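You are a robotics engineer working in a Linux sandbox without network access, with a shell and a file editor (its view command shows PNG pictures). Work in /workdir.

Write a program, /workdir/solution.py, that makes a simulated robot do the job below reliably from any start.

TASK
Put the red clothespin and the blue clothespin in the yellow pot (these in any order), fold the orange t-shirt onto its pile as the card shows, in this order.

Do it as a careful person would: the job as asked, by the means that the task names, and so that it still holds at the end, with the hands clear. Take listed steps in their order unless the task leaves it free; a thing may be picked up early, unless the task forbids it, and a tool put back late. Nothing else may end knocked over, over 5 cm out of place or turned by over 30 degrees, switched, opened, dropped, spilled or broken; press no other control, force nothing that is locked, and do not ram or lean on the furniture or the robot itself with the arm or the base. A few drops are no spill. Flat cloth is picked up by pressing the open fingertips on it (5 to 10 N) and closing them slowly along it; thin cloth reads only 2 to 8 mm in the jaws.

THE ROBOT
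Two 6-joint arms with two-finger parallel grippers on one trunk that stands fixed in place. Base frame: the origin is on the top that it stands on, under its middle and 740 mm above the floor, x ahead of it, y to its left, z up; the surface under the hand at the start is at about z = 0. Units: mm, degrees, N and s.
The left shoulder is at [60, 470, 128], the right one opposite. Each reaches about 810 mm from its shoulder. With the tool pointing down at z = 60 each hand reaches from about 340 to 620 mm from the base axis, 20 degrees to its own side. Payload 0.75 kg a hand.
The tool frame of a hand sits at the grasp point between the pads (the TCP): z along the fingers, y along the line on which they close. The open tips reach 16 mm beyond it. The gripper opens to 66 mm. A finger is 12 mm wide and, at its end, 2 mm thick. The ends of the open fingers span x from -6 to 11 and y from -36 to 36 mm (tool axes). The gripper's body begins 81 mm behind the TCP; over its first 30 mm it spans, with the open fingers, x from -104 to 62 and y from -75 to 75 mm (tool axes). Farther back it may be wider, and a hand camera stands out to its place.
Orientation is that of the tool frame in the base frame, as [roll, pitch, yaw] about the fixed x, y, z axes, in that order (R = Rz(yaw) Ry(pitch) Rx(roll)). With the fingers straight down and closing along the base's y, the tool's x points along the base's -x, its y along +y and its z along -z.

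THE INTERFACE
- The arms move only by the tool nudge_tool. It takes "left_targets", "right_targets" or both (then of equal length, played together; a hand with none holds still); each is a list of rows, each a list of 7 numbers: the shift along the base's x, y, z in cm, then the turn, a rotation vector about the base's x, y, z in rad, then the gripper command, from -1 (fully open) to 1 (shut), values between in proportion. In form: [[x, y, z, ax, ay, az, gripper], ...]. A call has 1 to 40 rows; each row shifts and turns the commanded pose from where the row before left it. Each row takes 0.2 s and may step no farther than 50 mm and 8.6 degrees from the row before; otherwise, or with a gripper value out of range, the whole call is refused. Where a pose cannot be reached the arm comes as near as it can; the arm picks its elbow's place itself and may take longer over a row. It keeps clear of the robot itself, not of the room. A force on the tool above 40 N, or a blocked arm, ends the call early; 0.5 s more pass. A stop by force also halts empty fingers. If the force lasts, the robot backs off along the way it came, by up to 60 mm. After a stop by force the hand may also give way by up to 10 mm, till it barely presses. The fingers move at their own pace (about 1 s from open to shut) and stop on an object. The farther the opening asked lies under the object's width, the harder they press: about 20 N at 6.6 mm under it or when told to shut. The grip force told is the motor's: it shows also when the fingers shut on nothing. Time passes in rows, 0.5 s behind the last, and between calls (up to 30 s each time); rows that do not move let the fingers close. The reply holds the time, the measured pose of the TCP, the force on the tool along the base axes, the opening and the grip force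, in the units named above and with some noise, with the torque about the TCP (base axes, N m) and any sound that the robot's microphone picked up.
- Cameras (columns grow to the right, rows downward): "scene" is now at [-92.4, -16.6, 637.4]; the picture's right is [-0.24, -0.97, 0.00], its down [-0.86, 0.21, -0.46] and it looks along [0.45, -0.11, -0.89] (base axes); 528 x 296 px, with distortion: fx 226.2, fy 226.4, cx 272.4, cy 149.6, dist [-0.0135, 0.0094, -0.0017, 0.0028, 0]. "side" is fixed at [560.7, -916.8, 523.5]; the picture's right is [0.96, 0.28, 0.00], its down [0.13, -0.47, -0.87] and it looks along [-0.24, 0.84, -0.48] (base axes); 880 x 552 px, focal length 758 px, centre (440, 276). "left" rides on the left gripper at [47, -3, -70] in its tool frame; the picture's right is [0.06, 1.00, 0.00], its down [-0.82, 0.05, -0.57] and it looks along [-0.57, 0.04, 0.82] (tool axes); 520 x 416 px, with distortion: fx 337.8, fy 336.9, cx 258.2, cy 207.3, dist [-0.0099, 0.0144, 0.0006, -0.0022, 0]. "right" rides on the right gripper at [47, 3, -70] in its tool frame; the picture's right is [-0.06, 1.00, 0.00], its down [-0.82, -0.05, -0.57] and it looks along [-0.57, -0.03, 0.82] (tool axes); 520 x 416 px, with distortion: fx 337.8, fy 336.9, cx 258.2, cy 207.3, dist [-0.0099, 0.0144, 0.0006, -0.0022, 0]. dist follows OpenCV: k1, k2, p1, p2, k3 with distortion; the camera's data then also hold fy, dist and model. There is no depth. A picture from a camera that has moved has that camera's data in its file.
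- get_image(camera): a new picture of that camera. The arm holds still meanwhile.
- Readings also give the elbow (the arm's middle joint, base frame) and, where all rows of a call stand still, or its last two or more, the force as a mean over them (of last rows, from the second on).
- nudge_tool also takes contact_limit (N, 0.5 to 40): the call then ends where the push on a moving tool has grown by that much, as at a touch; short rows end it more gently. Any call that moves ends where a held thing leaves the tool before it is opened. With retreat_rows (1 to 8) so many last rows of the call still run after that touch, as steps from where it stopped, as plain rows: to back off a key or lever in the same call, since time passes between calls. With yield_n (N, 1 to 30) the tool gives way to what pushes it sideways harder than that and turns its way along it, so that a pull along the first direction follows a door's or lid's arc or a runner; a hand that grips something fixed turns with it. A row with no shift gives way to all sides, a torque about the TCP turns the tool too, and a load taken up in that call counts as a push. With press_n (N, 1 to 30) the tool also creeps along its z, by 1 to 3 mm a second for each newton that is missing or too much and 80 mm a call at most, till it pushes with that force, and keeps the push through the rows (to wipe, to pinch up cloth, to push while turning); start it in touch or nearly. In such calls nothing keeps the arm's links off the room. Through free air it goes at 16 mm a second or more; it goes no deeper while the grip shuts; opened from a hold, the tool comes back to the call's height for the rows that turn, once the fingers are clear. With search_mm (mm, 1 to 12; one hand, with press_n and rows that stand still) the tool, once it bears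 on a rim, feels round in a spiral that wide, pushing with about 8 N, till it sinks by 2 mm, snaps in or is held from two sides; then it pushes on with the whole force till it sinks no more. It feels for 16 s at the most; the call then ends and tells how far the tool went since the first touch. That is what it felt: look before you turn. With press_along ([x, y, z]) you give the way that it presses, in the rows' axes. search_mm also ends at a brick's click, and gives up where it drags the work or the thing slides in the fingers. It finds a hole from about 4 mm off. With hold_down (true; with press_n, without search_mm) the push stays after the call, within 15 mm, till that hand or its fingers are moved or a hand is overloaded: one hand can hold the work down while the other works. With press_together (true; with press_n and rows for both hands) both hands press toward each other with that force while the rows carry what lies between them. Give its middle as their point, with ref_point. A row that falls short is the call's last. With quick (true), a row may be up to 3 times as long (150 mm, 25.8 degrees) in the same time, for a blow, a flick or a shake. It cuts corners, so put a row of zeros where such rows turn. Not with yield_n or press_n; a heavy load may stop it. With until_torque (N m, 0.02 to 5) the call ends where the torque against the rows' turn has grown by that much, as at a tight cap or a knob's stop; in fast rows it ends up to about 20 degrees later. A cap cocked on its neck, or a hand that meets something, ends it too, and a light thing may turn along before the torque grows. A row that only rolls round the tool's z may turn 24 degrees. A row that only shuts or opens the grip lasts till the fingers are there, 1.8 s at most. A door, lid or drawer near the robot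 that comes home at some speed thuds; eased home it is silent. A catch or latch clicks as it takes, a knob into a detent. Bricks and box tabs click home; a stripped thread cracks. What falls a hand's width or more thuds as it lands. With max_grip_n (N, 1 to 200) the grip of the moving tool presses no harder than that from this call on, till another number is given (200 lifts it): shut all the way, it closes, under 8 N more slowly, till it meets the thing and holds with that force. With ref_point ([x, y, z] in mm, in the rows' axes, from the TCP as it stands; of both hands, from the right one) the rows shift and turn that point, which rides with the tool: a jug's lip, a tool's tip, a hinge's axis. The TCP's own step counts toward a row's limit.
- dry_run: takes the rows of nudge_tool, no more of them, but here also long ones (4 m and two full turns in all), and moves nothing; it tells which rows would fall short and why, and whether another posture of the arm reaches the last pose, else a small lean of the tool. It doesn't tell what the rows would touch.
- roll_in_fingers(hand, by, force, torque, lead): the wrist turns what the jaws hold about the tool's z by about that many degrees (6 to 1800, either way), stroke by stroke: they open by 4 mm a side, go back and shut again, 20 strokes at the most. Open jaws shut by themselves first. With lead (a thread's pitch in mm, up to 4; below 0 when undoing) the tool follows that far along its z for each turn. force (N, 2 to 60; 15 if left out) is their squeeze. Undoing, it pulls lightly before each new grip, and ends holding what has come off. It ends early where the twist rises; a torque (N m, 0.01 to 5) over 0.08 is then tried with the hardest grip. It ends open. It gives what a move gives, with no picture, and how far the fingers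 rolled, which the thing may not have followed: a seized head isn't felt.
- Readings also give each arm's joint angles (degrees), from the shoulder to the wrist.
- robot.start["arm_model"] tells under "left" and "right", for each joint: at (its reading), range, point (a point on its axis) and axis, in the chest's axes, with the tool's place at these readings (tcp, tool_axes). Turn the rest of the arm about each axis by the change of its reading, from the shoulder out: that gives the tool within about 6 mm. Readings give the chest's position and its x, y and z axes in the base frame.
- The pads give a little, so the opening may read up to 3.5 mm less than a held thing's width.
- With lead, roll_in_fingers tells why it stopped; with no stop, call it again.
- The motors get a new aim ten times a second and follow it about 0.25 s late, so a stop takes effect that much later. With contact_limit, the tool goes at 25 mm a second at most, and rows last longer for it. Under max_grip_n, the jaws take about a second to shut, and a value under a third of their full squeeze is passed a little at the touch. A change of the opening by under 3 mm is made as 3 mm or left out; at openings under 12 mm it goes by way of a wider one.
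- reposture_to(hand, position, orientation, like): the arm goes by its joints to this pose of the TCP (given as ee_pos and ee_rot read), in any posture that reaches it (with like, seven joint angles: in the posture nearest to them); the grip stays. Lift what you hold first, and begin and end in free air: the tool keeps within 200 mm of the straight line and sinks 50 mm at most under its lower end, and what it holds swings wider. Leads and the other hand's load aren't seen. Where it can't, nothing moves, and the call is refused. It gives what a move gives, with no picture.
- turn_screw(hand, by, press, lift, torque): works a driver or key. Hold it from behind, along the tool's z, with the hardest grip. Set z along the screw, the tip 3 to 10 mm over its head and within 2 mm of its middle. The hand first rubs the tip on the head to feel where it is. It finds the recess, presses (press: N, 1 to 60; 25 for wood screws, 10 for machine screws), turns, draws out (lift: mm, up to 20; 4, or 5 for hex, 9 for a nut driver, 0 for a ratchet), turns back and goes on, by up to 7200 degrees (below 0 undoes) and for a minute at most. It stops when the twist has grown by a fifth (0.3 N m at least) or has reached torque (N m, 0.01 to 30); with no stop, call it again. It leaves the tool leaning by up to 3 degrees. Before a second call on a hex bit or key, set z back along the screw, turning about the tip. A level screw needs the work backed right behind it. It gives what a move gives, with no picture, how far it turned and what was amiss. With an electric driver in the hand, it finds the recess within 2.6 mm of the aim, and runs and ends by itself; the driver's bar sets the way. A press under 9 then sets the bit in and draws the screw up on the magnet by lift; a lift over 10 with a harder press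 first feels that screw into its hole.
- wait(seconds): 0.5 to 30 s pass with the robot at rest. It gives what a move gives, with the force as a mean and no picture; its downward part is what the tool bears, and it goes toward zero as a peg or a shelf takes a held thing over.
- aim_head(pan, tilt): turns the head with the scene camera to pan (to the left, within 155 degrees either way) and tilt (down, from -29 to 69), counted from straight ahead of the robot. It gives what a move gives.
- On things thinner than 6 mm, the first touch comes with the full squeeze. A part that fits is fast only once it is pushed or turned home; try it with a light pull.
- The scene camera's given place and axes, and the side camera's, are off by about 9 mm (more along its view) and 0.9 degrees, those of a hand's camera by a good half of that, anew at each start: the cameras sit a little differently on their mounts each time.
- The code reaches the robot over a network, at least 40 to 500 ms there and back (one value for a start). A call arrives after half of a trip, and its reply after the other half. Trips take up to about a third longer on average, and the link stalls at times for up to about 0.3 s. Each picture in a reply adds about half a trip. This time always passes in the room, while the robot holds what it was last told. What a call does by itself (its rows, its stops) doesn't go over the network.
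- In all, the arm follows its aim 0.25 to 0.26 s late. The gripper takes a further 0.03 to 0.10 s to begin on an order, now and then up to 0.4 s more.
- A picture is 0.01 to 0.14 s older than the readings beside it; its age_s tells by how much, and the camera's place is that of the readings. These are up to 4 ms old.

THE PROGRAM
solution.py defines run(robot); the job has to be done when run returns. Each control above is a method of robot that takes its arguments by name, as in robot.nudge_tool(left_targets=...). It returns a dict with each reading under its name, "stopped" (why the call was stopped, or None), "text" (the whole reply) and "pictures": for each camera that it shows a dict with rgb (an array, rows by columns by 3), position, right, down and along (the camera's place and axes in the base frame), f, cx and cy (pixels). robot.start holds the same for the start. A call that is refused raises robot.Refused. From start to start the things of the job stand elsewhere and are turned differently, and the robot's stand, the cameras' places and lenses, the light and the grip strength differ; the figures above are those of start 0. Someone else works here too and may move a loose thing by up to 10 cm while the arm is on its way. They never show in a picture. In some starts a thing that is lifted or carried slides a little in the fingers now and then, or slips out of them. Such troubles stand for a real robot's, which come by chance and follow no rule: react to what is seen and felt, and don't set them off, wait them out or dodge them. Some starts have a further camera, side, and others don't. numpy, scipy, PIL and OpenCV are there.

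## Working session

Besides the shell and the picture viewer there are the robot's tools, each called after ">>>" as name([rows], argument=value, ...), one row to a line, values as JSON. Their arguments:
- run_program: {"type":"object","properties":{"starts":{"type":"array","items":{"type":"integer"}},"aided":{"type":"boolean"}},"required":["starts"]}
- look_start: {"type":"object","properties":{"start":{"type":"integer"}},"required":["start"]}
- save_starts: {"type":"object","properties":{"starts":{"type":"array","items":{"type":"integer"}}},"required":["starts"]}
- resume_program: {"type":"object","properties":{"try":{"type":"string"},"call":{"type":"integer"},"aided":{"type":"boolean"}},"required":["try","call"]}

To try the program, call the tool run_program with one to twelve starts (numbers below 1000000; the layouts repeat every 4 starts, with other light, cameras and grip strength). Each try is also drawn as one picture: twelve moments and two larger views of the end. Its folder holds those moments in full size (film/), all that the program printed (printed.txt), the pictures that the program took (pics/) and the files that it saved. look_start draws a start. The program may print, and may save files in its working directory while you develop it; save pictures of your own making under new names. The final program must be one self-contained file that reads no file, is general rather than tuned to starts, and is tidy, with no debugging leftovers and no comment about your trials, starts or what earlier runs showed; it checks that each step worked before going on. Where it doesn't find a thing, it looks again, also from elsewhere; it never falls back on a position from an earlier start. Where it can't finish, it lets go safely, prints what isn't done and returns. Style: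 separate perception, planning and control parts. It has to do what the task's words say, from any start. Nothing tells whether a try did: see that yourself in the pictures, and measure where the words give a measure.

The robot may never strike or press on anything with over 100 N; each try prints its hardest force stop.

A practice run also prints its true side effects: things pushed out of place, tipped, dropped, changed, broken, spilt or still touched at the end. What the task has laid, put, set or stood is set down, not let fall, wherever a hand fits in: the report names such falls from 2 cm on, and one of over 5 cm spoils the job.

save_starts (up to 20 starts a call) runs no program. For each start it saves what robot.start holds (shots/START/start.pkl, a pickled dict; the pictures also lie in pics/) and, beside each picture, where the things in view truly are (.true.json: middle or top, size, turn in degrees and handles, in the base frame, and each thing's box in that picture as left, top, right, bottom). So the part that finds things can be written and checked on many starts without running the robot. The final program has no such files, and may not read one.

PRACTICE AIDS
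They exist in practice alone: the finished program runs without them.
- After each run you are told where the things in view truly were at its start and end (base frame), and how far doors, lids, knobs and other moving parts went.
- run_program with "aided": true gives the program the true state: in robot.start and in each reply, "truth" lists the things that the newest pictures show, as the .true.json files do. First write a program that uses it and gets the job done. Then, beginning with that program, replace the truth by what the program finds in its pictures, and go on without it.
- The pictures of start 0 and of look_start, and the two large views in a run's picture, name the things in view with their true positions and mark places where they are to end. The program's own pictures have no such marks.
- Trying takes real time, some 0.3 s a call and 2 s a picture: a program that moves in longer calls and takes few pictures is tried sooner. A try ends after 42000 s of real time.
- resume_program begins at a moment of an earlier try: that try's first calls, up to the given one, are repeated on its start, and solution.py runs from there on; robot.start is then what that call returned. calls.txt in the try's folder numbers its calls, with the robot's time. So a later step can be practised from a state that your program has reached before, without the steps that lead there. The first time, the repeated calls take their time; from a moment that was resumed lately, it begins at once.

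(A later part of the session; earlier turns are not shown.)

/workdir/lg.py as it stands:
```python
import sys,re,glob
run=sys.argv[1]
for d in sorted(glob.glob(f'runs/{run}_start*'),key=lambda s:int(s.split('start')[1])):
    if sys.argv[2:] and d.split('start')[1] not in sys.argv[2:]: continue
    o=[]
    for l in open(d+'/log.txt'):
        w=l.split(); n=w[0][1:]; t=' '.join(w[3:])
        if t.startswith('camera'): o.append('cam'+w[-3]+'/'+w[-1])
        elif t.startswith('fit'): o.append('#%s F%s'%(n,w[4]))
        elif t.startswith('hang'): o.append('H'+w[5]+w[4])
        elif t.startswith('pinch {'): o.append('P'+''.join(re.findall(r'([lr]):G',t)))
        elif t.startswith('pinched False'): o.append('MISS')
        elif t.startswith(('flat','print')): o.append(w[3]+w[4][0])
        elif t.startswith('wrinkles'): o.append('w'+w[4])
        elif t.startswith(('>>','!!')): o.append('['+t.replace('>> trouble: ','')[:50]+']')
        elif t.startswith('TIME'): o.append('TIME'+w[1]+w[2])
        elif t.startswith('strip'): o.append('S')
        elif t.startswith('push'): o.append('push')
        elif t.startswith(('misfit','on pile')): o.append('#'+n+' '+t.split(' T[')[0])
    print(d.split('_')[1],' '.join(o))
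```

View /workdir/tmp/a.png

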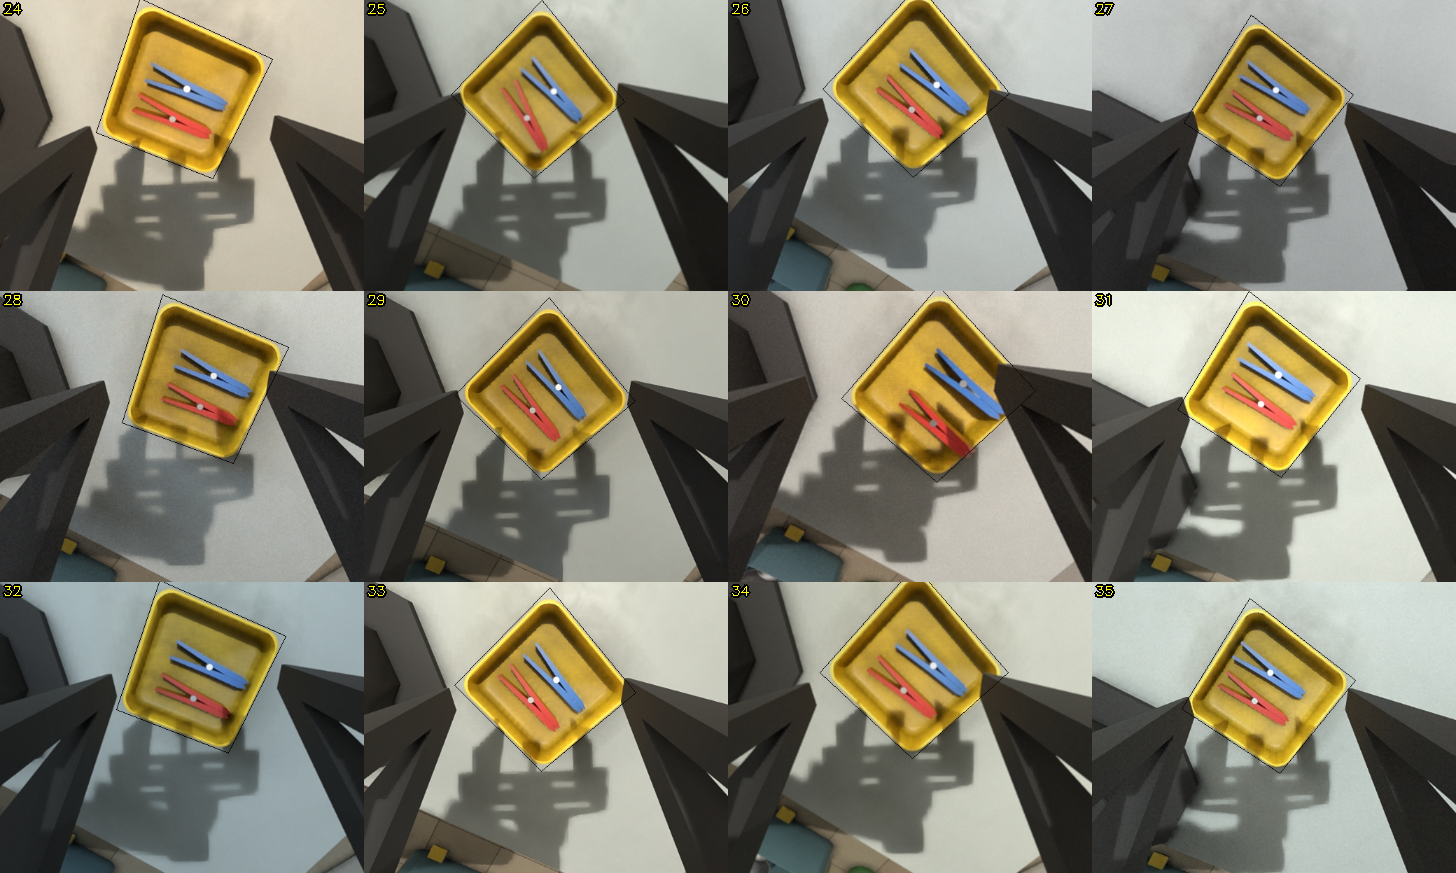

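```bash
cd /workdir; cat fits.py shw.py; ./py lg.py 022 | cut -c1-330
```

```text
from dv import *
import time
run=sys.argv[1]; sel=sys.argv[2]; ims=[];lab=[]; k=float(os.environ.get('K',2.4))
KEY=[(156,0),(-156,0),(248,315),(-248,315)]
for d in sorted(glob.glob(f'runs/{run}_start*'),key=lambda s:int(s.split('start')[1])):
    st=d.split('start')[1]; L=open(d+'/log.txt').read().split('\n')
    if sys.argv[3:] and st not in sys.argv[3:]: continue
    for i,(n,T,l) in enumerate(fitlines(d)):
        j=L.index(l.strip('\n')); prev=[x for x in L[:j] if ' pinch {' in x]
        kind='0' if not prev else 's' if 'l:G' in prev[-1] and 'r:G' in prev[-1] else 'd'
        if kind not in sel: continue
        s=scene(d,n); m=s.shirt(4); t=time.time(); F=fit_shirt(m); t=time.time()-t; im=top(s,4,k)
        for p,f in zip(MODEL_POINTS,F.found): cv2.circle(im,tuple(map(int,px(F.place(*p),k))),1,(0,120,0) if f else (0,0,255),-1)
        marks(im,T,k); e=''
        if T is not None:
            P=np.array([F.place(*q) for q in KEY]); e=min((np.linalg.norm(P[o]-T[:4],axis=1) for o in ([0,1,3,2],[1,0,2,3])),key=sum).mean(); e='e%d'%e
        act=''
        if 'choose' in globals():
            act,gs=choose(m,F,s)
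            for h,g in gs.items():
                c=turned(compass(g.yaw))*g.gap/2; cv2.line(im,*[tuple(map(int,px(g.at+q*c,k))) for q in (1,-1)],(255,0,0) if h=='left' else (160,0,255),2)
        ims.append(im); lab.append('%s#%d %d s%d %s %s'%(st,n,F.score,100*F.frame.scale,e,act))
print(len(ims),t); per=int(os.environ.get('PER',24)); cols=int(os.environ.get('COLS',6))
for i in range(0,len(ims),per): tile(ims[i:i+per],cols,'tmp/a%d.png'%(i//per),lab[i:i+per])
from dv import *
ims=[];lab=[]; k=float(os.environ.get('K',1.2))
for a in sys.argv[2:]:
    st,n=a.split('#'); d=f'runs/{sys.argv[1]}_start{st}'; f=picmap(d)[int(n)]
    if 'scene' in f and not os.environ.get('RAW'): ims.append(top(scene(d,int(n)),float(os.environ.get('Z',4)),k))
    else: ims.append(pic(f)['rgb'])
    lab.append(a)
tile(ims,int(os.environ.get('COLS',3)),'tmp/a.png',lab)
start24 cam6/3.4 #61 F-561 Hr188 Pl Hl520 Pr #91 F674 Plr #102 F583 flatF #105 F900 Plr #116 F668 flatT printF w5.4 #123 F906 S Plr S S S Plr #150 misfit box([298,-125] -85 204x218) (41 15) push Plr #172 misfit box([298,158] 10 231x213) (40 8) #172 on pile box([303,170] 5 212x173) beyond 42 push push push [>> Done.]
start25 cam6/1.7 #58 F-430 Hr266 Pl Hl514 Pr #86 F596 Pl Hl484 Pr #108 F915 Plr #119 F515 flatT printF w19.9 #122 F1006 Plr #133 F670 flatT printT #136 F980 Plr #147 F726 flatT printF w1.5 #154 F888 S Plr S S S Plr #181 misfit box([267,-140] -88 210x213) (35 13) push Plr #203 misfit box([251,172] -12 236x194) (25 5) #203 on pile
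start26 cam7/0.3 [the red clothespin is not seen in the po] #67 F-518 Hr318 Pl Hl470 Pr #96 F-165 Pl Hl526 Pr #119 F883 Plr #132 F507 flatF #135 F962 Plr #150 F672 flatT printF w6.3 #153 F991 Plr #164 F595 flatF #167 F991 Plr #178 F687 flatT printF w3.7 #185 F900 S Plr S S S Plr #212 misfit box([285,-127] -93 184x212) (35 12) pu
start27 cam6/0.7 #61 F-590 Hr392 Pl Hl442 Pr #91 F2 Pl Hl520 Pr #114 F403 Pl Hl520 Pr #137 F370 Pl Hl520 Pr #160 F371 Pl Hl522 Pr #183 F552 Pr Hr482 Pl TIMEt320r90
start28 cam7/1.3 [the red clothespin is not seen in the po] [the red clothespin is not in sight] [the red clothespin is not in sight] [the red clothespin is not in sight] #108 F-582 Hr164 Pl Hl518 Pr #137 F667 Plr #148 F544 flatT printF w14.1 #151 F946 Plr #162 F641 flatT printT #165 F981 Plr #176 F770 flatT printF w2.9 #183 F90
start29 cam6/0.6 #61 F-445 Hr274 Pl Hl490 Pr #91 F107 Pl Hl516 Pr #114 F584 Pr Hr510 Pl #145 F734 Plr #156 F319 flatF #159 F890 Plr #170 F643 flatT printF w3.7 #177 F896 S Plr S S S Plr #204 misfit box([242,-128] -90 213x191) (13 9) push Plr #226 misfit box([256,192] -20 232x183) (22 14) #226 on pile box([255,185] -16 210x172) b
start30 cam7/1.8 #59 F-556 Hr328 Pl Hl474 Pr #92 F395 Pl Hl522 Pr #115 F885 Plr #128 F455 flatF #131 F777 Plr #142 F778 flatT printF w3.1 #149 F885 S Plr S S S [the far side did not fold in] #165 F209 Pl Hl478 Pr #192 F588 Pl Hl522 Pr #215 F869 Plr #228 F482 flatF #231 F961 Plr TIMEt404r121
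start31 cam7/1.3 #61 F-555 Hr406 Pl Hl452 Pr #91 F340 Pl Hl522 Pr #114 F685 Pl Hl522 Pr #137 F995 Plr #148 F367 flatF #151 F789 Pl Hl522 Pr #173 F582 Plr #188 F492 flatF #191 F832 Plr #202 F710 flatT printF w4.0 #209 F909 S Plr S S S Plr #236 misfit box([267,-118] -91 213x201) (23 9) push Plr [!! None [('right', 'row 3 (row 3: j
start32 cam8/1.4 #61 F-575 Hr188 Pl Hl520 Pr #91 F855 Plr #102 F510 flatF #105 F944 Plr #116 F683 flatT printT #119 F1001 Plr #130 F671 flatT printF w2.8 #137 F909 S Plr S S S Plr #163 misfit box([275,-127] -92 202x209) (31 23) push Plr MISS [the fingers found no cloth] push push #203 F-299 Pl MISS [the fingers found no cloth] #
start33 cam6/0.7 #61 F-440 Hr298 Pl Hl422 Pr #93 F563 Pr Hr506 Pl #116 F390 Pl Hl522 Pr #138 F466 Pl Hl520 Pr #161 F558 Pr Hr524 Pl #184 F518 Plr #195 F230 flatF #198 F594 Pr Hr520 Pl #221 F626 Plr #232 F145 flatF #235 F429 Pl Hl520 Pr #260 F457 Pl Hl518 Pr TIMEt399r120
start34 cam6/0.4 #61 F-622 Hr314 Pl Hl508 Pr #90 F134 Pl Hl522 Pr #113 F782 Plr #126 F561 flatT printT #129 F871 Plr #140 F754 flatT printF w2.4 #147 F872 S Plr S S S Plr #175 misfit box([317,-115] -84 192x233) (56 15) [the hem did not fold up squarely] #178 F-276 Pl MISS [the fingers found no cloth] #200 F-244 Pl Hl424 Pr Hr518
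start35 cam7/0.6 #61 F-635 Hr386 Pl Hl520 Pr #90 F948 Plr #101 F476 flatT printT #104 F920 Plr #115 F630 flatT printT #118 F986 Plr #129 F675 flatT printF w2.5 #136 F882 S Plr S S S Plr #163 misfit box([261,-132] -94 200x205) (27 15) push Plr [!! None [('right', 'row 3 (row 3: joint 2 at its e] [a pose was out of reach] push pus
```

```bash
cd /workdir; K=2.3 PER=24 ./py fits.py 022 s 24 26 29 30 31 32 33 35
```

```text
47 0.10018038749694824
```

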